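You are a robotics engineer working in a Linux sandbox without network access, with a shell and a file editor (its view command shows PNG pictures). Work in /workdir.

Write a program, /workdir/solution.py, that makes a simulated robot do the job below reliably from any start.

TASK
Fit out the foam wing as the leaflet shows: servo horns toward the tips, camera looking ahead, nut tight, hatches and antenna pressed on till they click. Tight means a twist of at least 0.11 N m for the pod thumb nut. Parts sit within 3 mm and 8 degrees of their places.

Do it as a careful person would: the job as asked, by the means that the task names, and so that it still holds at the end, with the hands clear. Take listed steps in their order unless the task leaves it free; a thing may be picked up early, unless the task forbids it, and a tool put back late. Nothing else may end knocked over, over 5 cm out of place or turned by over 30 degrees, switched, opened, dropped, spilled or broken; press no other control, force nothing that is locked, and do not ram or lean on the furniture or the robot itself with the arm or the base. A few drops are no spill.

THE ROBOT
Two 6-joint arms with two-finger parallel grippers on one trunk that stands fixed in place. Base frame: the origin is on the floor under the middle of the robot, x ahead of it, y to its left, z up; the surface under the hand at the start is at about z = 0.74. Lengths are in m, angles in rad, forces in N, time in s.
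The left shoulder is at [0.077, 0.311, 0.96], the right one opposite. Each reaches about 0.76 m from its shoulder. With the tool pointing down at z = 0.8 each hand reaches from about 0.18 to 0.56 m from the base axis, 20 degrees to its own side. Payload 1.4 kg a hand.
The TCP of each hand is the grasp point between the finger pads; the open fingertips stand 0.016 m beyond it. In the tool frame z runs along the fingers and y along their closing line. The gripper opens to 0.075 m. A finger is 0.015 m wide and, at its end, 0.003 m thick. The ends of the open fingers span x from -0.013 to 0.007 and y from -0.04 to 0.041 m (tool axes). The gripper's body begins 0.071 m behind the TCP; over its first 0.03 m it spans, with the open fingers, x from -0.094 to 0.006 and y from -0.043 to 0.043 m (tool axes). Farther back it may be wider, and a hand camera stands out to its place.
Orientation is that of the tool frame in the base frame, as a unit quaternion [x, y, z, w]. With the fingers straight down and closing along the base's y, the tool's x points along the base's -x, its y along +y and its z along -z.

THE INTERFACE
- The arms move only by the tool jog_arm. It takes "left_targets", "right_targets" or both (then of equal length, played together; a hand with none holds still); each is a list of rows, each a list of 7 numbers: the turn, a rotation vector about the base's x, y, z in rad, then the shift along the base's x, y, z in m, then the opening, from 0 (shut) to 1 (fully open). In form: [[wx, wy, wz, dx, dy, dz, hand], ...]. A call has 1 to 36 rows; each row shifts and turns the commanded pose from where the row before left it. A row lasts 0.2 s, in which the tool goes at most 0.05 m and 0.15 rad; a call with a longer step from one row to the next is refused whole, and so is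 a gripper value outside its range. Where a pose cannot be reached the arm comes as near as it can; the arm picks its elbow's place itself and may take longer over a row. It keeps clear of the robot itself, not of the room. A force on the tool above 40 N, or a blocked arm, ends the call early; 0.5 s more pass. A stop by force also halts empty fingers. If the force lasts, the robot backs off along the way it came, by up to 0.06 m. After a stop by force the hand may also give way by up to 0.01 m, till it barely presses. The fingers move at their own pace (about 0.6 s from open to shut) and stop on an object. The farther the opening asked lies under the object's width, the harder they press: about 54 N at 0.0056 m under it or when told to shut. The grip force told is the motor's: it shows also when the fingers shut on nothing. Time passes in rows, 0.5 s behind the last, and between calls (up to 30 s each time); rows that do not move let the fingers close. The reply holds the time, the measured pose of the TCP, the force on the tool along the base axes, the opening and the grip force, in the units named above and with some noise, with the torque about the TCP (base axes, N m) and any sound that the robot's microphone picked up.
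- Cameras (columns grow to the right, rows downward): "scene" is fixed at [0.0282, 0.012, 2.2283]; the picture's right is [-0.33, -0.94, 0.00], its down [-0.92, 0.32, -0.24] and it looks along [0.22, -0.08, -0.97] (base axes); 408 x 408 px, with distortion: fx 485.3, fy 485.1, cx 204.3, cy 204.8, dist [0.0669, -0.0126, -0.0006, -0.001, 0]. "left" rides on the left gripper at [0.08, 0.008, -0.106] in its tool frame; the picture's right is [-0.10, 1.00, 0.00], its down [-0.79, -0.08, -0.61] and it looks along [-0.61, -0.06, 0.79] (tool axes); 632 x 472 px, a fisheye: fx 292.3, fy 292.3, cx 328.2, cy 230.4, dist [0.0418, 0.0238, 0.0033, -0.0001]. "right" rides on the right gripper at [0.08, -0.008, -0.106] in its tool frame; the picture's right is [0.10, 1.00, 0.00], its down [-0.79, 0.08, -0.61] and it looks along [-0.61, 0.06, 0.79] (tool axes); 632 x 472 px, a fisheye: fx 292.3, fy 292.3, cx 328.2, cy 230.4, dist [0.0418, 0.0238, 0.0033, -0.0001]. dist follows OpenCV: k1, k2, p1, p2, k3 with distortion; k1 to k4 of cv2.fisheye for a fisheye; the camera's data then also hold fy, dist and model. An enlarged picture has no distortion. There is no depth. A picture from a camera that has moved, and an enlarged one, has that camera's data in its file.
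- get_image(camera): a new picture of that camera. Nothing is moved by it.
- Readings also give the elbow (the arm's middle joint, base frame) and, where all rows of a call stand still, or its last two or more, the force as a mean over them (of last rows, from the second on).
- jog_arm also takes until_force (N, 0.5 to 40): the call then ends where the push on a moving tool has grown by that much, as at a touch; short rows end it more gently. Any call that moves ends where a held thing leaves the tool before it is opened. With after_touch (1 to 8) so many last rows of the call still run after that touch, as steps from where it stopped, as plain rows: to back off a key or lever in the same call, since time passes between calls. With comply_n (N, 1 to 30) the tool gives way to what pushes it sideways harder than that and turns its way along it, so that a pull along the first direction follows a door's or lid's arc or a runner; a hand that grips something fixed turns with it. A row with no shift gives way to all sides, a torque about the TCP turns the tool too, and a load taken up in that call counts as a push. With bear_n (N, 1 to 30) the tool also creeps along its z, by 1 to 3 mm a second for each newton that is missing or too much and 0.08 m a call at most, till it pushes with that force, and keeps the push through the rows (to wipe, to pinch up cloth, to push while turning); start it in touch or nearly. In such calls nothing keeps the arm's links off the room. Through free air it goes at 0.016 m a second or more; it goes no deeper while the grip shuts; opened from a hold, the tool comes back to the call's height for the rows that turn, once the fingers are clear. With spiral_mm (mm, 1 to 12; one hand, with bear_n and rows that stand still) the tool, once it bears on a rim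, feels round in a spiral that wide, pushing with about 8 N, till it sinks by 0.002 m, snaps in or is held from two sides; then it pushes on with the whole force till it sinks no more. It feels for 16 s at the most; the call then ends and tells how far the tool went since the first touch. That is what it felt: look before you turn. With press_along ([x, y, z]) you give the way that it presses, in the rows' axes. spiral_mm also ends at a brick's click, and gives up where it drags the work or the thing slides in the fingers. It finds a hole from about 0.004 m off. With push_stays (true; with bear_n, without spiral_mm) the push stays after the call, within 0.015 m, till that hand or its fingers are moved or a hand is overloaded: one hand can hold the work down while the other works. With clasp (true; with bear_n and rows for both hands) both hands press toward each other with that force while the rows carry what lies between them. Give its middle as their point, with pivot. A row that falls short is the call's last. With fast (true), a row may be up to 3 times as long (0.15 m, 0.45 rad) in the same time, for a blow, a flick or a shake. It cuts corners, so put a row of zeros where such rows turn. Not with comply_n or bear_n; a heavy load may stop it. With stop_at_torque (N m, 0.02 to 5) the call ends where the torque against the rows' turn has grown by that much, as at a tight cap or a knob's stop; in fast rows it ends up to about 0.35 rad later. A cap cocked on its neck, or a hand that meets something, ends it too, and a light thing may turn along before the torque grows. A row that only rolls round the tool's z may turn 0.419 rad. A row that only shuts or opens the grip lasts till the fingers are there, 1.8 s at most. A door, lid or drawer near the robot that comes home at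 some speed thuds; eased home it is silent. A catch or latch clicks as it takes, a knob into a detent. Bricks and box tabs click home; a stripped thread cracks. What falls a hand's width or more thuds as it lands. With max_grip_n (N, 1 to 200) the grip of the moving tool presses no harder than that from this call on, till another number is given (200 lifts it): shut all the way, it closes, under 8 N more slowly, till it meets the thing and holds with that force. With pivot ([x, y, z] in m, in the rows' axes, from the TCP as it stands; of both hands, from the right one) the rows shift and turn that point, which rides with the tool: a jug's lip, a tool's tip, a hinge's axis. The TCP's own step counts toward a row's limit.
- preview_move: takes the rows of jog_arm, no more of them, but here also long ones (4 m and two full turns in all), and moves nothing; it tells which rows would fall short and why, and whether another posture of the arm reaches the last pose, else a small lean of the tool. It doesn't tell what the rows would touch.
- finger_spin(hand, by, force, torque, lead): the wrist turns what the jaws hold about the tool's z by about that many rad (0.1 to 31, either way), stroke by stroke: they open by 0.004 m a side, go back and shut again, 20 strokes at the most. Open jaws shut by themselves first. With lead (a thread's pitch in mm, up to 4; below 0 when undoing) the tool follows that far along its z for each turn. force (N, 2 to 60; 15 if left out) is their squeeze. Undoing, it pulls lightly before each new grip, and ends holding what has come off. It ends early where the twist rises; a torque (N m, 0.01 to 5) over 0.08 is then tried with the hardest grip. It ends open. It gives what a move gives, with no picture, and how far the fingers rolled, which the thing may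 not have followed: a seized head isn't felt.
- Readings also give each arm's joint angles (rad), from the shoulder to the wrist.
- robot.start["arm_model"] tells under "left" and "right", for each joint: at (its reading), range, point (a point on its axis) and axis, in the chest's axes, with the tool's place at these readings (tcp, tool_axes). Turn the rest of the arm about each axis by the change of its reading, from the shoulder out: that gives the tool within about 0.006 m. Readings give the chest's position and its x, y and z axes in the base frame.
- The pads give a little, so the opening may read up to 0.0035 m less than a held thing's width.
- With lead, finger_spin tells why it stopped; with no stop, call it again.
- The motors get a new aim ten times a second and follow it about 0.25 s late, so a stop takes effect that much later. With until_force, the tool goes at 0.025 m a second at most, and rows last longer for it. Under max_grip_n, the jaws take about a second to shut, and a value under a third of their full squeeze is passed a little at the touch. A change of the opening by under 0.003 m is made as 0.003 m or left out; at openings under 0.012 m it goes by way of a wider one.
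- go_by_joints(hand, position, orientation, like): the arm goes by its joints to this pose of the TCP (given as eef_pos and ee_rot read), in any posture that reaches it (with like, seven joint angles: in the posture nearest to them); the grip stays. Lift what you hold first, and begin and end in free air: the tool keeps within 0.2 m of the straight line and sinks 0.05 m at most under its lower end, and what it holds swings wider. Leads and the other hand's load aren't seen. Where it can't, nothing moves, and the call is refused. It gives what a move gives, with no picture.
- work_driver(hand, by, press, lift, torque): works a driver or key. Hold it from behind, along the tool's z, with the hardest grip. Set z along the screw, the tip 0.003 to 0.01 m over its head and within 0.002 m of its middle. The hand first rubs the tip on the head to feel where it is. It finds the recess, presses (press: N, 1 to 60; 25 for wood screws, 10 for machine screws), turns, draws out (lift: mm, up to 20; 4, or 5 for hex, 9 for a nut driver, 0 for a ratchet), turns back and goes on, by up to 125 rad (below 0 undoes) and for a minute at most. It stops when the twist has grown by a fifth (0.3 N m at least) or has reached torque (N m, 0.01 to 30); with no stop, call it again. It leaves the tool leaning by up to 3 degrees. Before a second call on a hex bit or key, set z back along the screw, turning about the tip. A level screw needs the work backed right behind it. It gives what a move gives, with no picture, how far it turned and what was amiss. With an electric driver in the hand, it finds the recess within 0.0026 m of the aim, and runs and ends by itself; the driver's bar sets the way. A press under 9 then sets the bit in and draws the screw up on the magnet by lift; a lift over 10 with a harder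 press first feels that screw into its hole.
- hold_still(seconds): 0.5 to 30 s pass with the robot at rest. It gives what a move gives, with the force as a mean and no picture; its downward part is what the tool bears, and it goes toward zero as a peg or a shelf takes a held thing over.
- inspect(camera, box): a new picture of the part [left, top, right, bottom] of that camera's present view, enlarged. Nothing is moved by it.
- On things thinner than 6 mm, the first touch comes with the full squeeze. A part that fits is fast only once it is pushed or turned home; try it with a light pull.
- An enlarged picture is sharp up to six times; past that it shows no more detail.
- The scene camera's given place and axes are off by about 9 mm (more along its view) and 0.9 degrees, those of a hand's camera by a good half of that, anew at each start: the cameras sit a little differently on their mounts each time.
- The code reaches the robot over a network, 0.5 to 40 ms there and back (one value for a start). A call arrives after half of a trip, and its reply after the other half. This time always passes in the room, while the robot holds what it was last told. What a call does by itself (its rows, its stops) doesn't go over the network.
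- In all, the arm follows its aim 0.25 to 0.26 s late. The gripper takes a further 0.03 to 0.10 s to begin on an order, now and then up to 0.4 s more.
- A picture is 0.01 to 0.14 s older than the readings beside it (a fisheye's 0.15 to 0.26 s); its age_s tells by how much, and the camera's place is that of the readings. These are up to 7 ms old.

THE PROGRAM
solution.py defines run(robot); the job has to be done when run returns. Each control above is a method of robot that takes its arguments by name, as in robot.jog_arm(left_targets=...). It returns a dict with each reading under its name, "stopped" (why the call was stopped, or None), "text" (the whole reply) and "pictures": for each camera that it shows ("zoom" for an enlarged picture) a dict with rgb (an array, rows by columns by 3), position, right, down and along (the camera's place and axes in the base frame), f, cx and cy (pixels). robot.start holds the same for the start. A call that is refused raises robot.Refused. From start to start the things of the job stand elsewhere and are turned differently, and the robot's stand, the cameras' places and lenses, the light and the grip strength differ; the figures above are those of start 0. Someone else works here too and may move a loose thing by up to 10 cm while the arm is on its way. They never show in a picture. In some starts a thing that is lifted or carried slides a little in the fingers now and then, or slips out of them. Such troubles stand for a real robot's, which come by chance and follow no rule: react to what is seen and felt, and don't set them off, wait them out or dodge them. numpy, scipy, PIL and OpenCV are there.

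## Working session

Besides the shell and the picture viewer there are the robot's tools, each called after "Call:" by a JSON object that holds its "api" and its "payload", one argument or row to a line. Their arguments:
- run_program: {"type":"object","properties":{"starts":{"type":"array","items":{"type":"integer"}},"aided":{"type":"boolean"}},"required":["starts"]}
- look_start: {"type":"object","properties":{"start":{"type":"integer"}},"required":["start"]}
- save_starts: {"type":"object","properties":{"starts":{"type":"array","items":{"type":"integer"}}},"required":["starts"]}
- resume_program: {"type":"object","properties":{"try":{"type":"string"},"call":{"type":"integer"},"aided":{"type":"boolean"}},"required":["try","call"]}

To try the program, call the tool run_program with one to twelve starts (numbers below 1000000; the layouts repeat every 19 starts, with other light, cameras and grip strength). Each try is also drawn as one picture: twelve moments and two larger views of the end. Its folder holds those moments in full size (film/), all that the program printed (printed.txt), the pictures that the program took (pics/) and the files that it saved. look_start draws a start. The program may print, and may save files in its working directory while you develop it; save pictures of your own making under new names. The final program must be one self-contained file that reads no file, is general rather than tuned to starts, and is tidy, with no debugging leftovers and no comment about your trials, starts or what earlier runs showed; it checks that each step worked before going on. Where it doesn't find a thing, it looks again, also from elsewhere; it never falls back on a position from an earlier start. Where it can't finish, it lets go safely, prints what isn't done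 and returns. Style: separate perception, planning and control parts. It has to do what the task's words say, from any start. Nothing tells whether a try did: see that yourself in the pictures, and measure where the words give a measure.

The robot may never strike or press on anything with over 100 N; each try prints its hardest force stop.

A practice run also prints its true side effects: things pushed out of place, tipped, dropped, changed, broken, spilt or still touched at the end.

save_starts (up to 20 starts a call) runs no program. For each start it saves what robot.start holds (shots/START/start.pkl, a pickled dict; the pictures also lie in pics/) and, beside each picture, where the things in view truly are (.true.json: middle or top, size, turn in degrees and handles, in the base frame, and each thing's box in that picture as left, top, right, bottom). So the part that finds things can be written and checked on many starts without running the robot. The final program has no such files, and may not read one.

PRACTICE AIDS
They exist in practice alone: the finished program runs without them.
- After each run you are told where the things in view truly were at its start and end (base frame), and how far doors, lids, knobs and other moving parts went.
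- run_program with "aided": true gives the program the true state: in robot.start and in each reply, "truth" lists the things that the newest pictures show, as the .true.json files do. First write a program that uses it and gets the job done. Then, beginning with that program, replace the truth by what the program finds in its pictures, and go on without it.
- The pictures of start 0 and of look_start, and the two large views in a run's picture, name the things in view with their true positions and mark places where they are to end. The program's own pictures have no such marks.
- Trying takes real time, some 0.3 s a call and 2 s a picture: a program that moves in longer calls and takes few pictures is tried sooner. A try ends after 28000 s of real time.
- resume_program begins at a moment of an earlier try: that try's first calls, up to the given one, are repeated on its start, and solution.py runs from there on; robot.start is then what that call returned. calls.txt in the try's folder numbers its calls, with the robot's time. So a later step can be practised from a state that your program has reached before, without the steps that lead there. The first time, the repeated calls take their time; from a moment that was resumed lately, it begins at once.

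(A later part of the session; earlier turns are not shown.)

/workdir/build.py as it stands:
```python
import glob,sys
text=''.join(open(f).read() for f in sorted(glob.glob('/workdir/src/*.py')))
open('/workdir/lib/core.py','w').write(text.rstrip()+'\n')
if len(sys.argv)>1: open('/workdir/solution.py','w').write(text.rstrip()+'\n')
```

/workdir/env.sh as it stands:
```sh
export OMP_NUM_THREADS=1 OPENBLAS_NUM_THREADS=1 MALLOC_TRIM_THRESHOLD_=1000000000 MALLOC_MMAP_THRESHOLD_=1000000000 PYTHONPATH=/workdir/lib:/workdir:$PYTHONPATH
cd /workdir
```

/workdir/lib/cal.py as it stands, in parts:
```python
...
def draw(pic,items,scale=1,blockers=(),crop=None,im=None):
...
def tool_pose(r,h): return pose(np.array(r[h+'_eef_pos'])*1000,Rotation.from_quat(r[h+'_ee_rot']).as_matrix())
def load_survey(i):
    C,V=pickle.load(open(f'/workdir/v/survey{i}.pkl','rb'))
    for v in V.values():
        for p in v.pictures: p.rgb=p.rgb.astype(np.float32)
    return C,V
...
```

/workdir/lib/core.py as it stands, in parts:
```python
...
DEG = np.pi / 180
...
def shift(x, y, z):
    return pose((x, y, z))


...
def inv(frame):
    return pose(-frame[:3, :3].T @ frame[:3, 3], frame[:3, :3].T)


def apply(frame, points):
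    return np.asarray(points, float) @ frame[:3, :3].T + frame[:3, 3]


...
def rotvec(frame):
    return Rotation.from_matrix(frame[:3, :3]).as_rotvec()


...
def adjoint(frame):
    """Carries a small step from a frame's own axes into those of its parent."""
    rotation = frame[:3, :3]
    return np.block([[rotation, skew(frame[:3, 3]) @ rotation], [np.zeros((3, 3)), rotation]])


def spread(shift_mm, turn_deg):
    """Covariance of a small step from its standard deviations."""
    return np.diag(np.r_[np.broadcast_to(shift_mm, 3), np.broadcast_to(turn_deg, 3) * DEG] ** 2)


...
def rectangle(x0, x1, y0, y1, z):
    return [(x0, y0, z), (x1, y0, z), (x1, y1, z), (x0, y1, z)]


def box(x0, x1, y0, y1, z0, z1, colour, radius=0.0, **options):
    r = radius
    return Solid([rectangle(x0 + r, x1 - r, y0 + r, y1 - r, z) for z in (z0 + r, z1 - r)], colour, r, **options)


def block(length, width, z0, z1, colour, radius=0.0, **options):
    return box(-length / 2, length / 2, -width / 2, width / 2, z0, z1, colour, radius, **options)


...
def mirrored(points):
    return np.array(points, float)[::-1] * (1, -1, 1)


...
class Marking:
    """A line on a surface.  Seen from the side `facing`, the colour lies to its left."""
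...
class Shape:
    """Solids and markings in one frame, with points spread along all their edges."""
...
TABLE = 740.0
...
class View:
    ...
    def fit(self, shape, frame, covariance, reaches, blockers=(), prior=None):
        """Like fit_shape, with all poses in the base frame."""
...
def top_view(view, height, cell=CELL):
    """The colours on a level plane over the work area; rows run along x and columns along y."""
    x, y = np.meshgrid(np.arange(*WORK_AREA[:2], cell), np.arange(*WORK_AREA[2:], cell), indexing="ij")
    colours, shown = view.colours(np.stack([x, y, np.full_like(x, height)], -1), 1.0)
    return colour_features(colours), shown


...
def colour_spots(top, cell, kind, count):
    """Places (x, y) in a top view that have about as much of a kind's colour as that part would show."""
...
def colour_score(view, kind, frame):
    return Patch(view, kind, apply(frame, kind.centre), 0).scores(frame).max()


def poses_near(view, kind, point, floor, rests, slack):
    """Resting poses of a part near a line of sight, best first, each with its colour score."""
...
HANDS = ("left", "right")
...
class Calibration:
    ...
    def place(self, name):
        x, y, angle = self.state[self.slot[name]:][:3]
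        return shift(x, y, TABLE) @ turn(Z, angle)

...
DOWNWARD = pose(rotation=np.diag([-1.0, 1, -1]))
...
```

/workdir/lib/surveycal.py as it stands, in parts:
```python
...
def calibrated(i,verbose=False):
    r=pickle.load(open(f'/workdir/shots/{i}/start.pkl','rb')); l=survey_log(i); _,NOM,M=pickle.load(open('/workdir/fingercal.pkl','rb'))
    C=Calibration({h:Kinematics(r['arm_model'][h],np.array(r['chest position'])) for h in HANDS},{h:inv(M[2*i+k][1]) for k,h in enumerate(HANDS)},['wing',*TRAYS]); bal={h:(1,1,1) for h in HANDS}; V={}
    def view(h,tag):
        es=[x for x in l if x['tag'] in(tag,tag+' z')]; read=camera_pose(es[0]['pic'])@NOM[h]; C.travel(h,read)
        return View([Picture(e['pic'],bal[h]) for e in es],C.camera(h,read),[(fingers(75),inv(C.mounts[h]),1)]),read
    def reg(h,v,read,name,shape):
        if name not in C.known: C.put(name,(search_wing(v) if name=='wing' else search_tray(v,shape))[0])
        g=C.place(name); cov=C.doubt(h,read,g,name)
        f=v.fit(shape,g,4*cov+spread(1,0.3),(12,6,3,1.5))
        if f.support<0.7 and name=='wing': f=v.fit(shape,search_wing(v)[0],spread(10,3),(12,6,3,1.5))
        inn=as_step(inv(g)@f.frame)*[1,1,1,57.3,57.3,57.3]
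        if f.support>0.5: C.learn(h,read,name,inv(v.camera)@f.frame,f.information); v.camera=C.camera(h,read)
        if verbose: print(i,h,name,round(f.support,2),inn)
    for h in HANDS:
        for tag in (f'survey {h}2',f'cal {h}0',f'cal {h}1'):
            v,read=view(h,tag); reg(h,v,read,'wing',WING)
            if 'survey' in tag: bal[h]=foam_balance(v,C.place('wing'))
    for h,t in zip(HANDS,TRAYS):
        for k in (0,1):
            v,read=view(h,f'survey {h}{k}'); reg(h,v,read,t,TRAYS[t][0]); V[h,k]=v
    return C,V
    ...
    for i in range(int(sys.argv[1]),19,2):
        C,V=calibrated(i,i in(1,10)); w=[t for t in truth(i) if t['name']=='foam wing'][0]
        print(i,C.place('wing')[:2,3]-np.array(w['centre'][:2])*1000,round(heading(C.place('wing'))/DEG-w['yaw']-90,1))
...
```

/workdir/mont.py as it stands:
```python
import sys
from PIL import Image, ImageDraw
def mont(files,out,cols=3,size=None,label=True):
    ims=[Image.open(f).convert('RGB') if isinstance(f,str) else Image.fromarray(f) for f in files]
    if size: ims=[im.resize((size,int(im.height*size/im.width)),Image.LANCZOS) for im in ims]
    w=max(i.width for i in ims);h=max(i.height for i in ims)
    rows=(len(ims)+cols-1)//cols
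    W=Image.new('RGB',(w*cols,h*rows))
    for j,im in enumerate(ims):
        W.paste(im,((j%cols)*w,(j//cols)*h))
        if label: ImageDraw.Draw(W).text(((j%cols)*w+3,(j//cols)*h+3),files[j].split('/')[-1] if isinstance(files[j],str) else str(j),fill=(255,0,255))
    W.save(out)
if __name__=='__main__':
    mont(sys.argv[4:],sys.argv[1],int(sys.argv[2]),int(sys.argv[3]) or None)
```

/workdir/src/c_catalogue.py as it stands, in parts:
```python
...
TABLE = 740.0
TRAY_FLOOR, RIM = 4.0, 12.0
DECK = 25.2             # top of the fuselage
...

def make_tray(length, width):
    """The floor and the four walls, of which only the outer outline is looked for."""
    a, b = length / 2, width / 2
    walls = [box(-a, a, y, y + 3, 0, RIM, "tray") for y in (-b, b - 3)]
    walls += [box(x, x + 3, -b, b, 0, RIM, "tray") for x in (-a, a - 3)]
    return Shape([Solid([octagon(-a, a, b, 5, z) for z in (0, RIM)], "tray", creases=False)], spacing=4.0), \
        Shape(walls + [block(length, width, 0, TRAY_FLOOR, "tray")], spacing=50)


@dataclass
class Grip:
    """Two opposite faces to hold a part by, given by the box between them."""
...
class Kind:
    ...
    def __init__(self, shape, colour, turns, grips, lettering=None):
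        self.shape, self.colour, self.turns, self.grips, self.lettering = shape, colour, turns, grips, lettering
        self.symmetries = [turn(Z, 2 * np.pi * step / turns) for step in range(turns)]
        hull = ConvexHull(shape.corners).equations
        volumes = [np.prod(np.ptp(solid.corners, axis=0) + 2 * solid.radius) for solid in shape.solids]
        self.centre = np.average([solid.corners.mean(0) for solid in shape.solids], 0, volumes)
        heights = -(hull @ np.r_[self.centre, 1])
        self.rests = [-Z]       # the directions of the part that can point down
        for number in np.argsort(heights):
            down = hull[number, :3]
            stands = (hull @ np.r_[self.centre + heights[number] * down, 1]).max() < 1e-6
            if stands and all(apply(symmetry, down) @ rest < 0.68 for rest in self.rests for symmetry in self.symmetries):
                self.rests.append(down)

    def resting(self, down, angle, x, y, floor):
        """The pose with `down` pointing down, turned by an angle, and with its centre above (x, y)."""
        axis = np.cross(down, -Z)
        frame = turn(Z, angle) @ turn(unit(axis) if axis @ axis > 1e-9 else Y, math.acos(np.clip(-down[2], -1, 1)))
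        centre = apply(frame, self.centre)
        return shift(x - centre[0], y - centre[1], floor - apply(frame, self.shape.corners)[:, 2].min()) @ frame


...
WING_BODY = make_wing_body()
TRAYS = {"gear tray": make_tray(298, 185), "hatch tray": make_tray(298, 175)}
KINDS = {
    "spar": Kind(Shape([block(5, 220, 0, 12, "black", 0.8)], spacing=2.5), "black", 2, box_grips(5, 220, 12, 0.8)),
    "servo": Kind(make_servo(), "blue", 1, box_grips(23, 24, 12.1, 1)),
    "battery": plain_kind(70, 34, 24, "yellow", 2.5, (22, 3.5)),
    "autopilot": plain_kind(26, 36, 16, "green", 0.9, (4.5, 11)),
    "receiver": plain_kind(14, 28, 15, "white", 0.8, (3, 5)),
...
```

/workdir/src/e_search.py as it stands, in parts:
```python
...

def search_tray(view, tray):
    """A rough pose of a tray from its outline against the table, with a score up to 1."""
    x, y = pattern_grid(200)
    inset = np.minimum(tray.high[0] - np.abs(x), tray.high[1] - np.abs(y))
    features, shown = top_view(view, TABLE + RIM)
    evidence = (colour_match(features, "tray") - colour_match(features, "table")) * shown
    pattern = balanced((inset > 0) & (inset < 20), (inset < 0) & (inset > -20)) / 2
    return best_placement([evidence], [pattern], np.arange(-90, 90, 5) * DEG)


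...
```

View /workdir/v/b.png

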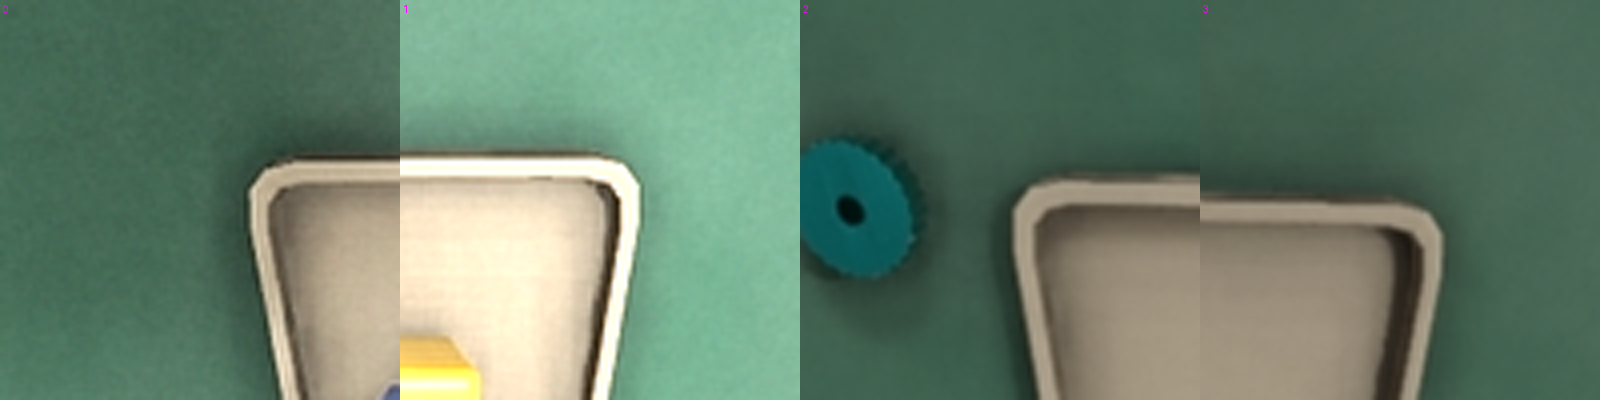

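```bash
cd /workdir; source env.sh; python3 - <<'E'
s=open('src/c_catalogue.py').read()
s=s.replace("TRAY_FLOOR, RIM = 4.0, 12.0","TRAY_FLOOR, RIM = 4.0, 10.0")
a=s.index("def make_tray"); b=s.index("@dataclass\nclass Grip")
s=s[:a]+'''def make_tray():
    """The floor and the four walls, with the edges of the rim and of the label."""
    def rim(inset):
        corner = [(150 - inset, 84.2), (147.4 - 0.7 * inset, 90.4 - 0.7 * inset), (141.2, 93 - inset)]
        side = [(x, y, RIM) for x, y in corner] + [(-x, y, RIM) for x, y in corner[::-1]]
        return np.vstack([side, mirrored(side)])

    walls = [box(-150, 150, y, y + 3, 0, RIM, "tray", outline=False) for y in (-93, 90)]
    walls += [box(x, x + 3, -93, 93, 0, RIM, "tray", outline=False) for x in (-150, 147)]
    return Shape(walls + [block(300, 186, 0, TRAY_FLOOR, "tray", outline=False)],
                 [Marking(rim(0), "tray", slack=0.2), Marking(rim(2.9), "hollow", slack=0.2),
                  Marking(rectangle(-141.8, -132.5, -48.2, 48.2, TRAY_FLOOR), "white")], 4.0)


'''+s[b:]
s=s.replace('TRAYS = {"gear tray": make_tray(298, 185), "hatch tray": make_tray(298, 175)}','TRAY = make_tray()\nTRAYS = {"left": "gear tray", "right": "hatch tray"}')
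a=s.index("        heights = -(hull"); b=s.index("    def resting")
s=s[:a]+'''        heights = -(hull @ np.r_[self.centre, 1])
        self.rests = [-Z]       # the directions of the part that can point down
        for down in (X, -X, Y, -Y, Z):
            for _ in range(8):
                face = (heights / np.maximum(hull[:, :3] @ down, 1e-9)).argmin()
                down = hull[face, :3]
            if heights[face] < 3 * heights.min() and all(
                    apply(symmetry, down) @ rest < 0.9 for rest in self.rests for symmetry in self.symmetries):
                self.rests.append(down)

'''+s[b:]
open('src/c_catalogue.py','w').write(s)
s=open('src/e_search.py').read()
s=s.replace("def search_tray(view, tray):","def search_tray(view):").replace("tray.high","TRAY.high")
open('src/e_search.py','w').write(s)
s=open('lib/surveycal.py').read()
s=s.replace("['wing',*TRAYS]","['wing',*TRAYS.values()]").replace("search_tray(v,shape)","search_tray(v)").replace("zip(HANDS,TRAYS)","TRAYS.items()").replace("TRAYS[t][0]","TRAY").replace("i in(1,10)","i in(1,10,5)")
open('lib/surveycal.py','w').write(s)
E
python3 build.py; python3 -c "
from cal import *
for k,v in KINDS.items(): print(k,np.array(v.rests).tolist().__repr__()[:0],' '.join(str(r) for r in v.rests))
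"; (python3 lib/surveycal.py 0 > v/o0.txt & python3 lib/surveycal.py 1 > v/o1.txt; wait; cat v/o0.txt v/o1.txt)
```

```text
spar  [-0. -0. -1.] [ 1. -0.  0.] [0. 0. 1.]
servo  [-0. -0. -1.] [1. 0. 0.] [-1.  0. -0.] [-0.  1. -0.] [-0. -1. -0.] [-0.    0.63  0.77]
battery  [-0. -0. -1.] [ 1. -0.  0.] [0. 1. 0.] [-0. -0.  1.]
autopilot  [-0. -0. -1.] [ 1. -0. -0.] [-0.  1. -0.] [0. 0. 1.]
receiver  [-0. -0. -1.] [ 1. -0.  0.] [-0.  1. -0.] [0. 0. 1.]
motor driver  [-0. -0. -1.] [ 1. -0.  0.] [-0.  1. -0.] [0. 0. 1.]
transmitter  [-0. -0. -1.] [ 1. -0. -0.] [ 0. -0.  1.]
satellite  [-0. -0. -1.] [1. 0. 0.] [-0.  0.  1.]
pod  [-0. -0. -1.] [ 0.68 -0.   -0.73] [-0.55  0.    0.84] [-0. -0.  1.]
nut  [-0. -0. -1.] [ 0.99 -0.16  0.  ] [-0.  0.  1.]
tail hatch  [-0. -0. -1.] [-0.  0.  1.]
nose hatch  [-0. -0. -1.] [-0.  0.  1.]
antenna  [-0. -0. -1.] [ 0.98  0.19 -0.09] [ 0. -0.  1.]
camera  [-0. -0. -1.] [ 1. -0. -0.] [-0.97 -0.    0.25] [-0.  1. -0.] [-0. -1.  0.] [ 0.09 -0.    1.  ]
fin  [-0. -0. -1.] [ 0.  1. -0.] [-0. -1. -0.]
0 [-0.92 -1.4 ] -0.6
2 [-0.93 -1.85] 0.1
4 [ 8.03 -7.32] -1.0
6 [ 8.49 -8.84] -1.5
8 [ 5.64 11.59] 1.7
10 left wing 0.76 [ 1.16  3.56 15.34 -5.34  0.21 -1.34]
10 left wing 0.72 [-5.07 -0.85 -0.76 -0.18  0.31  0.13]
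10 left wing 0.77 [ 2.22  2.84 -1.56 -0.06 -0.31  0.01]
10 right wing 0.77 [10.78 -7.14 -0.77 -0.05 -0.12  0.32]
10 right wing 0.74 [-2.6   1.79  2.08  0.59  0.23  0.02]
10 right wing 0.76 [ 0.25 -0.43 -0.78 -0.15  0.21 -0.05]
10 left gear tray 0.8 [ 3.39  0.28 -0.45  0.34  0.43 -2.22]
10 left gear tray 0.84 [-0.39  1.43 -1.59  0.21 -0.04  0.12]
10 right hatch tray 0.85 [ 3.19 -2.72 -1.51 -0.41  0.71 -2.26]
10 right hatch tray 0.85 [-0.32  0.75 -0.5  -0.28  0.02  0.2 ]
10 [-7.91  4.63] 1.2
12 [-7.37 -4.7 ] -1.2
14 [-5.77 -0.86] 0.9
16 [0.96 8.03] 1.5
18 [-3.01  1.31] 1.1
1 left wing 0.78 [ 1.97  3.66 10.47 -2.76 -2.74  1.23]
1 left wing 0.77 [-4.   -3.66  2.    0.01  0.11 -0.1 ]
1 left wing 0.78 [-7.44 -8.37  1.5  -0.15  0.03 -0.09]
1 right wing 0.79 [16.81  3.38  0.01 -0.5  -0.59  1.86]
1 right wing 0.78 [ 1.01  3.23  0.9   0.13 -0.26  0.09]
1 right wing 0.8 [ 0.03  2.23 -0.06  0.12 -0.08  0.03]
1 left gear tray 0.78 [ 5.79  1.68 -2.56  0.59  0.63  2.96]
1 left gear tray 0.8 [-1.18  2.22 -3.59  0.24  0.12  0.08]
1 right hatch tray 0.84 [ 3.78 -3.06 -3.86 -0.5   0.65 -2.34]
1 right hatch tray 0.85 [-0.81 -1.61  0.   -0.39  0.1  -0.03]
1 [-9.65  2.98] 0.3
3 [0.19 1.2 ] 0.8
5 left wing 0.78 [ 9.2   0.15 -0.61 -0.37  2.31 -3.27]
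5 left wing 0.79 [-0.03 -0.    0.   -0.    0.   -0.  ]
5 left wing 0.8 [-5.85 -6.03  1.25 -0.12 -0.05 -0.2 ]
5 right wing 0.74 [-16.92  -1.91  -0.76   0.34   1.16  -1.52]
5 right wing 0.81 [-6.01 -5.76 -2.08 -0.46 -0.18 -0.01]
5 right wing 0.81 [ 1.34  2.98  0.44  0.19 -0.3  -0.01]
5 left gear tray 0.8 [ 3.17  2.02 -3.17  0.82  0.4   0.3 ]
5 left gear tray 0.84 [-1.03 -1.01 -1.69  0.33  0.03  0.08]
5 right hatch tray 0.86 [ 2.61 -0.51 -1.42 -0.49  0.35 -0.52]
5 right hatch tray 0.86 [ 0.23  0.09 -0.7  -0.34 -0.09  0.18]
5 [ 1.6  -2.68] 0.0
7 [-4.17  0.84] 0.6
9 [-8.54 -1.57] 1.0
11 [6.57 0.85] -0.1
13 [-10.12  -6.68] -0.9
15 [-3.01 -2.73] -0.9
17 [ 5.31 -1.54] -0.7
```

```bash
cd /workdir; source env.sh; cat >> lib/cal.py <<'E'
NAMES={'carbon spar':'spar','wing battery':'battery','radio receiver':'receiver','autopilot module':'autopilot','motor driver':'motor driver','wing camera':'camera','satellite receiver':'satellite','video transmitter':'transmitter','servo':'servo','wing fin':'fin','motor pod':'pod','nose hatch':'nose hatch','tail hatch':'tail hatch','pod thumb nut':'nut'}
E
cat > t2.py <<'E'
from cal import *
import time
def floor_at(C,p):
    for t in TRAYS.values():
        q=apply(inv(C.place(t)),p)
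        if abs(q[0])<150 and abs(q[1])<93: return TABLE+TRAY_FLOOR
    return TABLE
def resting_doubt(frame,kind,slide=4,spin=8,lift=2,lean=2):
    A=adjoint(inv(frame)@shift(*apply(frame,kind.centre)))
    return A@spread((slide,slide,lift),(lean,lean,spin))@A.T
ims=[]
for i in map(int,sys.argv[1:]):
    C,V=load_survey(i)
    for h in HANDS:
        v=V[h,0]; top=top_view(v,TABLE+14,2.0); items=[]; t0=time.time(); out=[]
        for name,kind in KINDS.items():
            if (h=='right')!=(name in('spar','nut','antenna','tail hatch','nose hatch')): continue
            res=[]
            for s in colour_spots(top,2.0,kind,5):
                p=np.r_[s,TABLE+14]
                for sc,fr in poses_near(v,kind,p,floor_at(C,p),kind.rests,max(8,0.4*kind.shape.extent))[:3]:
                    if sc<0.2: continue
                    f=v.fit(kind.shape,fr,resting_doubt(fr,kind),(4,2,1.2))
                    res.append((colour_score(v,kind,f.frame),f.support,sc,f.frame))
            res.sort(key=lambda r:-r[0]*r[1]); keep=[]
            for r in res:
                if all(np.linalg.norm(apply(r[3],kind.centre)-apply(k[3],kind.centre))>15 for k in keep): keep.append(r)
            n=2 if name in('servo','fin') else 1
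            out.append(name[:5]+' '+' '.join(f"{r[0]:.2f}/{r[1]:.2f}"+('' if r[3][2,2]>0.95 else '*') for r in keep[:n])+(' (%.2f/%.2f)'%keep[n][:2] if len(keep)>n else ''))
            items+=[(kind.shape,inv(v.camera)@r[3]) for r in keep[:n]]
        print(i,h,'%.1fs'%(time.time()-t0),' | '.join(out))
        ims.append(draw(v.pictures[1],items,1.5,v.blockers,crop=660))
mont(ims,f'v/s{sys.argv[1]}.png',3)
E
python3 t2.py 0 1 3 & python3 t2.py 4 5 10; wait
```

```text
4 left 39.8s servo 0.71/0.82 0.68/0.73 | batte 0.96/0.84 (0.87/0.44) | autop 0.80/0.74* (0.34/0.47) | recei 0.48/0.62 (0.50/0.56) | motor 0.91/0.85* (0.35/0.41) | trans 0.75/0.74 | satel 0.69/0.56* (0.48/0.48) | pod 0.80/0.76 | camer 0.30/0.38 | fin 0.61/0.59* 0.52/0.45 (0.52/0.28)
4 right 20.5s spar 0.85/0.78 (0.49/0.49) | nut  | tail  0.70/0.84 (0.61/0.51) | nose  0.99/0.81* (0.72/0.61) | anten 0.34/0.19* (0.34/0.17)
5 left 28.7s servo 0.74/0.79 0.55/0.82 | batte 0.88/0.83* (0.26/0.07) | autop 0.78/0.85 (0.46/0.41) | recei 0.81/0.78 (0.52/0.57) | motor 0.77/0.86 (0.28/0.49) | trans 0.82/0.81 | satel 0.48/0.59* (0.62/0.45) | pod 0.75/0.78 (0.43/0.45) | camer  | fin 0.45/0.61* 0.54/0.41 (0.52/0.32)
5 right 21.4s spar 0.76/0.80* (0.71/0.64) | nut 0.87/0.71* | tail  0.85/0.82 (0.58/0.49) | nose  0.99/0.84 (0.74/0.72) | anten 0.32/0.26* (0.31/0.25)
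10 left 25.6s servo 0.70/0.77 0.70/0.76 | batte 0.96/0.82 (0.31/0.69) | autop 0.77/0.82 (0.57/0.37) | recei 0.98/0.86* (0.46/0.50) | motor 0.77/0.80* (0.45/0.44) | trans 0.76/0.74 | satel 0.68/0.51* (0.45/0.42) | pod 0.76/0.78 | camer  | fin 0.57/0.53 0.53/0.35 (0.44/0.32)
10 right 21.3s spar 0.58/0.78* (0.89/0.40) | nut 0.81/0.73* | tail  0.90/0.76 (0.64/0.49) | nose  1.00/0.82* (0.53/0.70) | anten 0.35/0.39* (0.20/0.61)
0 left 28.5s servo 0.72/0.76 0.68/0.80 | batte 0.56/0.80* (0.40/0.25) | autop 0.80/0.79 (0.42/0.19) | recei 0.72/0.62* (0.52/0.54) | motor 0.78/0.85* (0.27/0.35) | trans 0.77/0.71 | satel 0.61/0.52* (0.49/0.52) | pod 0.74/0.79 | camer 0.57/0.67 | fin 0.58/0.60 0.41/0.35* (0.45/0.26)
0 right 22.7s spar 0.59/0.71* (0.67/0.58) | nut 0.97/0.70* | tail  0.86/0.82* (0.72/0.50) | nose  0.99/0.81* (0.52/0.73) | anten 0.23/0.28* (0.32/0.19)
1 left 39.1s servo 0.70/0.75 0.66/0.74 | batte 0.96/0.85* (0.88/0.43) | autop 0.79/0.84 (0.51/0.43) | recei 0.59/0.42* (0.46/0.54) | motor 0.78/0.84* (0.40/0.46) | trans 0.75/0.84 | satel 0.50/0.44* (0.44/0.48) | pod 0.80/0.79 (0.47/0.40) | camer 0.78/0.73 | fin 0.56/0.64 0.68/0.43* (0.49/0.29)
1 right 17.1s spar 0.85/0.79 (0.69/0.73) | nut 0.83/0.74* | tail  0.60/0.80 (0.59/0.44) | nose  1.00/0.83 (0.68/0.56) | anten 0.38/0.21* (0.30/0.24)
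3 left 31.1s servo 0.63/0.83 0.62/0.81 (0.42/0.35) | batte 0.56/0.74 | autop 0.81/0.83 (0.80/0.77) | recei 0.54/0.65 (0.55/0.57) | motor 0.73/0.85* | trans 0.75/0.74 | satel 0.47/0.64* (0.52/0.46) | pod  | camer 0.54/0.51 | fin 0.67/0.60* 0.50/0.48 (0.50/0.30)
3 right 20.5s spar 0.75/0.82* (0.52/0.81) | nut 0.78/0.84* | tail  0.70/0.84 (0.46/0.52) | nose  0.99/0.83 (0.59/0.69) | anten 0.21/0.35* (0.30/0.21)
```

View /workdir/v/s0.png

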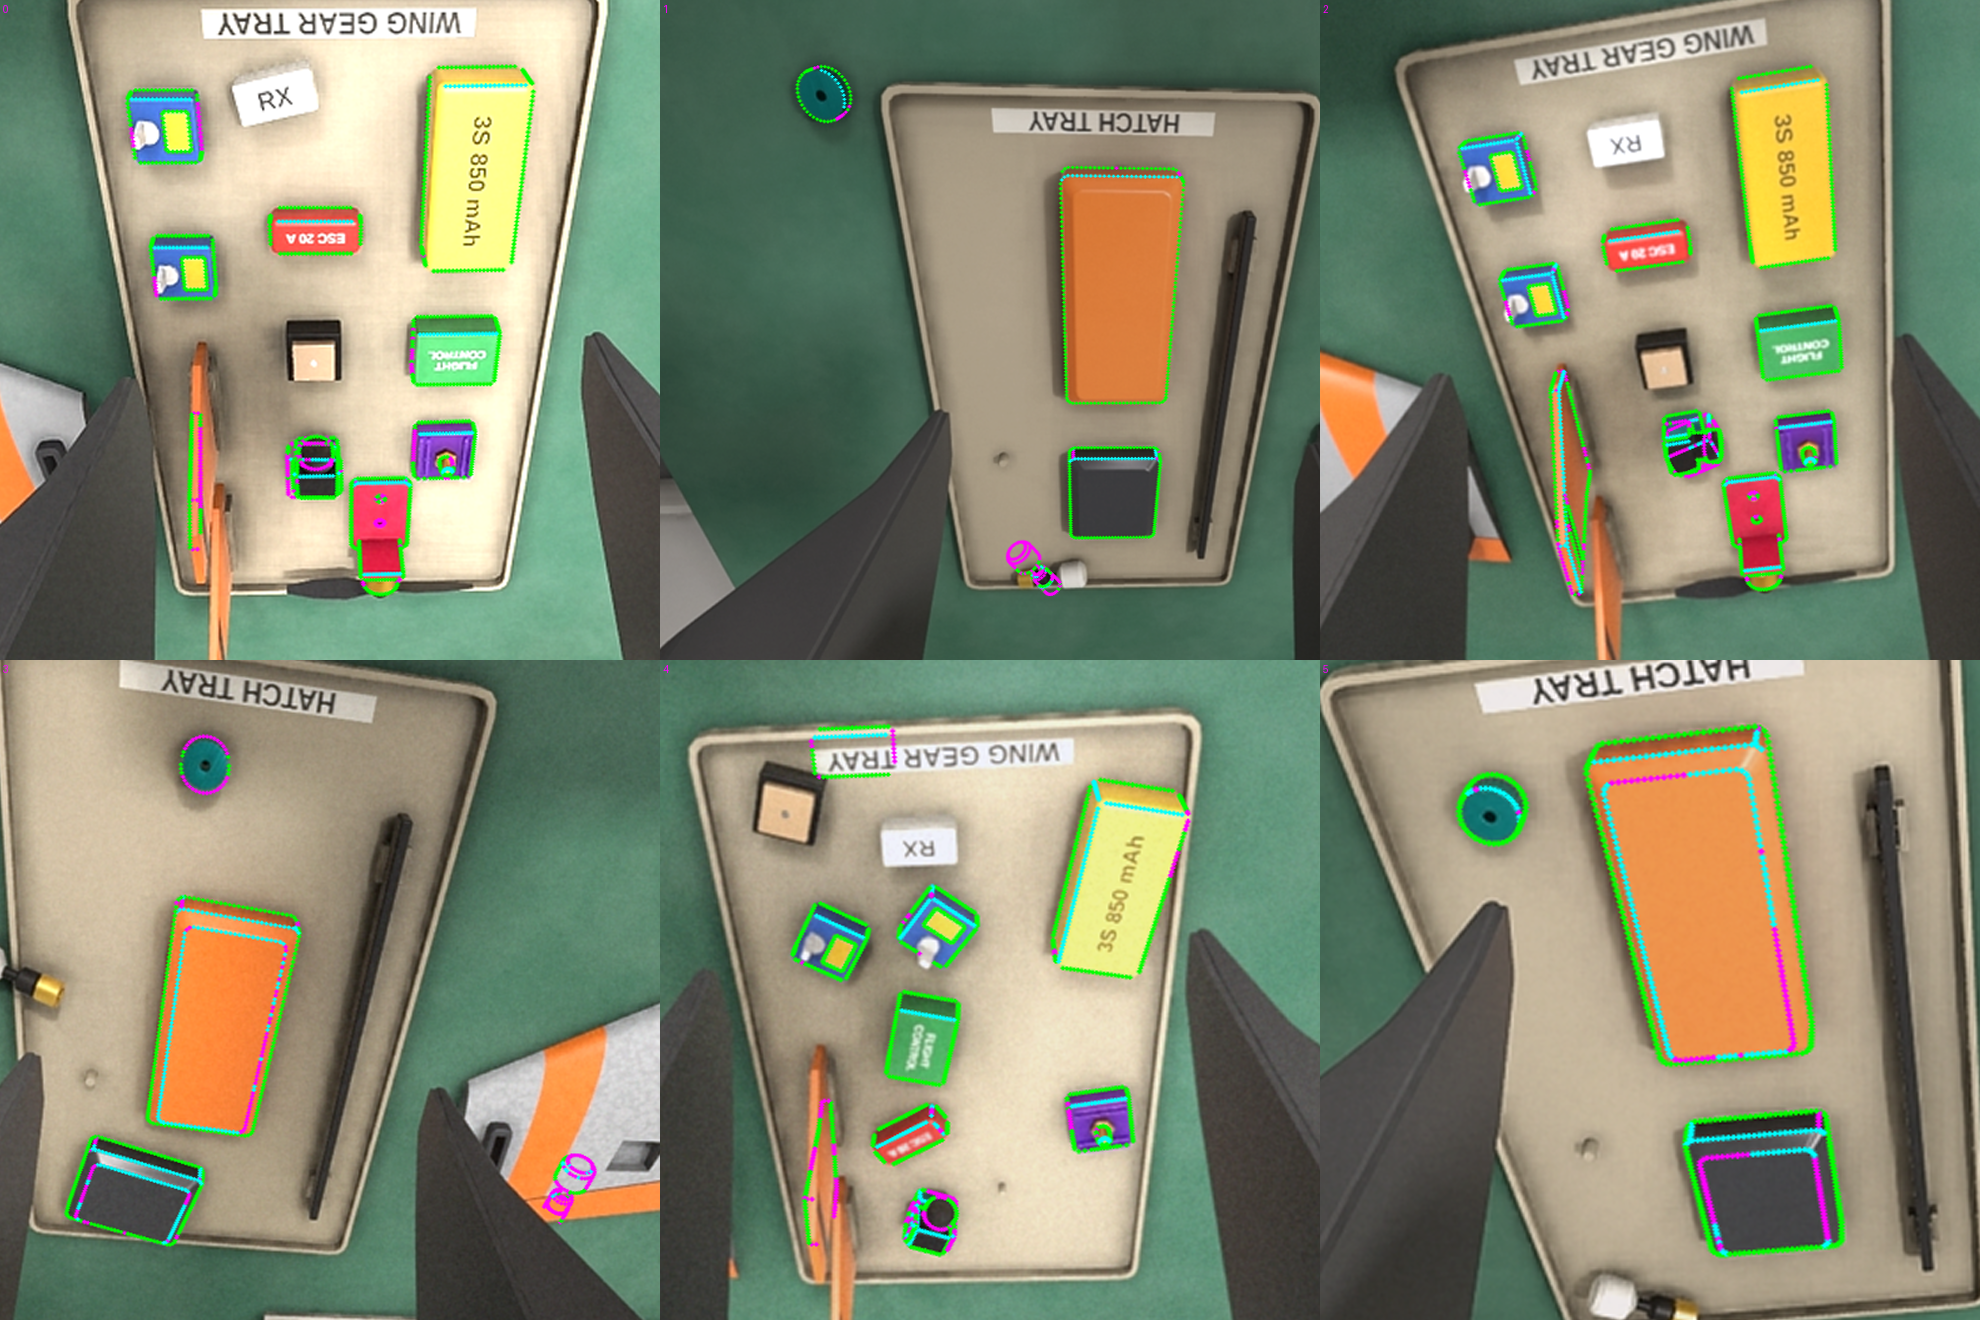

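```bash
cd /workdir; source env.sh
cat > solution.py <<'E'
import sys; sys.path.insert(0,'/workdir/lib')
from cal import *
def run(robot):
    h='right'; r=robot.start; log=[]
    def jog(rows,tag='',**k):
        nonlocal r
        r=robot.jog_arm(**{h+'_targets':[[*map(float,s[3:]),*map(float,np.array(s[:3])/1000),1.0] for s in rows]},**k)
        a=tool_pose(r,h); t=r['t']; f=r[h+'_contact_force']
        log.append((tag,np.array(rows),a,t,f,r[h+'_joint angles']))
    def to(p):
        a=tool_pose(r,h); d=np.r_[np.array(p)-a[:3,3],rotvec(DOWNWARD@inv(a))]; n=int(np.linalg.norm(d[:3])/35)+1; jog([d/n]*n,'to')
    to((400,-120,810)); jog([np.zeros(6)]*3,'zero'); jog([np.zeros(6)]*3,'zero')
    for ax in (0,1,2,5):
        e=np.eye(6)[ax]*(0.5 if ax<3 else 0.5*DEG)
        for s in [1]*7+[-1]*10+[1]*3: jog([s*e],f'step{ax}')
    for k in range(3):
        for ax in (0,1):
            for sg in (1,-1):
                e=np.eye(6)[ax]*sg; jog([e*10],'away'); jog([-e*10],'back')
    to((330,-200,810))
    for k in range(6): to((330,-200,810))
    pickle.dump(log,open('log.pkl','wb'))
E
echo
```

```text
(no output)
```

Call:
{"api": "run_program", "payload": {
  "starts": [0,1],
  "aided": true
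}}

```text
start 0: the program ran to its end; ended at 84 s after 114 calls; force stops 0; side effects: none; picture: runs/009_start0/film.png
truly, at the start (base frame, m): foam wing middle [0.391, -0.112, 0.758], turned -89.0 degrees; carbon spar middle [0.407, -0.394, 0.75], turned -2.0 degrees; wing battery middle [0.314, 0.284, 0.756], turned -93.0 degrees; radio receiver middle [0.283, 0.213, 0.751], turned 99.0 degrees; autopilot module middle [0.394, 0.28, 0.752], turned -93.0 degrees; motor driver middle [0.335, 0.223, 0.751], turned -93.0 degrees; wing camera middle [0.449, 0.215, 0.757], turned -93.0 degrees; satellite receiver middle [0.391, 0.218, 0.752], turned -93.0 degrees; video transmitter middle [0.452, 0.277, 0.755], turned -93.0 degrees; servo middle [0.293, 0.171, 0.756], turned -93.0 degrees; servo middle [0.349, 0.168, 0.756], turned -93.0 degrees; wing fin middle [0.424, 0.167, 0.783], turned -93.0 degrees; wing fin middle [0.505, 0.162, 0.783], turned -93.0 degrees; motor pod middle [0.505, 0.244, 0.759], turned -93.0 degrees; nose hatch middle [0.335, -0.452, 0.753], turned -92.0 degrees; tail hatch middle [0.462, -0.457, 0.752], turned -92.0 degrees
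truly, at the end (base frame, m): foam wing middle [0.391, -0.112, 0.758], turned -89.0 degrees; carbon spar middle [0.407, -0.394, 0.75], turned -2.0 degrees; wing battery middle [0.314, 0.284, 0.756], turned -93.0 degrees; radio receiver middle [0.283, 0.213, 0.751], turned 99.0 degrees; autopilot module middle [0.394, 0.28, 0.752], turned -93.0 degrees; motor driver middle [0.335, 0.223, 0.751], turned -93.0 degrees; wing camera middle [0.449, 0.215, 0.757], turned -93.0 degrees; satellite receiver middle [0.391, 0.218, 0.752], turned -93.0 degrees; video transmitter middle [0.452, 0.277, 0.755], turned -93.0 degrees; servo middle [0.293, 0.171, 0.756], turned -93.0 degrees; servo middle [0.349, 0.168, 0.756], turned -93.0 degrees; wing fin middle [0.424, 0.167, 0.783], turned -93.0 degrees; wing fin middle [0.505, 0.162, 0.783], turned -93.0 degrees; motor pod middle [0.505, 0.244, 0.759], turned -93.0 degrees; nose hatch middle [0.335, -0.452, 0.753], turned -92.0 degrees; tail hatch middle [0.462, -0.457, 0.752], turned -92.0 degrees

start 1: the program ran to its end; ended at 86 s after 114 calls; force stops 0; side effects: none; picture: runs/009_start1/film.png
truly, at the start (base frame, m): foam wing middle [0.381, -0.07, 0.758], turned -89.0 degrees; carbon spar middle [0.389, -0.355, 0.75], turned -3.0 degrees; wing battery middle [0.304, 0.315, 0.756], turned -88.0 degrees; radio receiver middle [0.287, 0.255, 0.751], turned -88.0 degrees; autopilot module middle [0.384, 0.319, 0.752], turned -88.0 degrees; motor driver middle [0.331, 0.256, 0.751], turned -88.0 degrees; wing camera middle [0.431, 0.266, 0.757], turned -174.0 degrees; satellite receiver middle [0.387, 0.257, 0.752], turned -88.0 degrees; video transmitter middle [0.442, 0.321, 0.755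], turned -88.0 degrees; servo middle [0.293, 0.201, 0.756], turned -88.0 degrees; servo middle [0.349, 0.203, 0.756], turned -88.0 degrees; wing fin middle [0.424, 0.208, 0.783], turned -88.0 degrees; wing fin middle [0.506, 0.212, 0.783], turned -88.0 degrees; motor pod middle [0.498, 0.293, 0.759], turned -88.0 degrees; nose hatch middle [0.38, -0.42, 0.753], turned 83.0 degrees; tail hatch middle [0.489, -0.462, 0.752], turned -18.0 degrees
truly, at the end (base frame, m): foam wing middle [0.381, -0.07, 0.758], turned -89.0 degrees; carbon spar middle [0.389, -0.355, 0.75], turned -3.0 degrees; wing battery middle [0.304, 0.315, 0.756], turned -88.0 degrees; radio receiver middle [0.287, 0.255, 0.751], turned -88.0 degrees; autopilot module middle [0.384, 0.319, 0.752], turned -88.0 degrees; motor driver middle [0.331, 0.256, 0.751], turned -88.0 degrees; wing camera middle [0.431, 0.266, 0.757], turned -174.0 degrees; satellite receiver middle [0.387, 0.257, 0.752], turned -88.0 degrees; video transmitter middle [0.442, 0.321, 0.755], turned -88.0 degrees; servo middle [0.293, 0.201, 0.756], turned -88.0 degrees; servo middle [0.349, 0.203, 0.756], turned -88.0 degrees; wing fin middle [0.424, 0.208, 0.783], turned -88.0 degrees; wing fin middle [0.506, 0.212, 0.783], turned -88.0 degrees; motor pod middle [0.498, 0.293, 0.759], turned -88.0 degrees; nose hatch middle [0.38, -0.42, 0.753], turned 83.0 degrees; tail hatch middle [0.489, -0.462, 0.752], turned -18.0 degrees
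```

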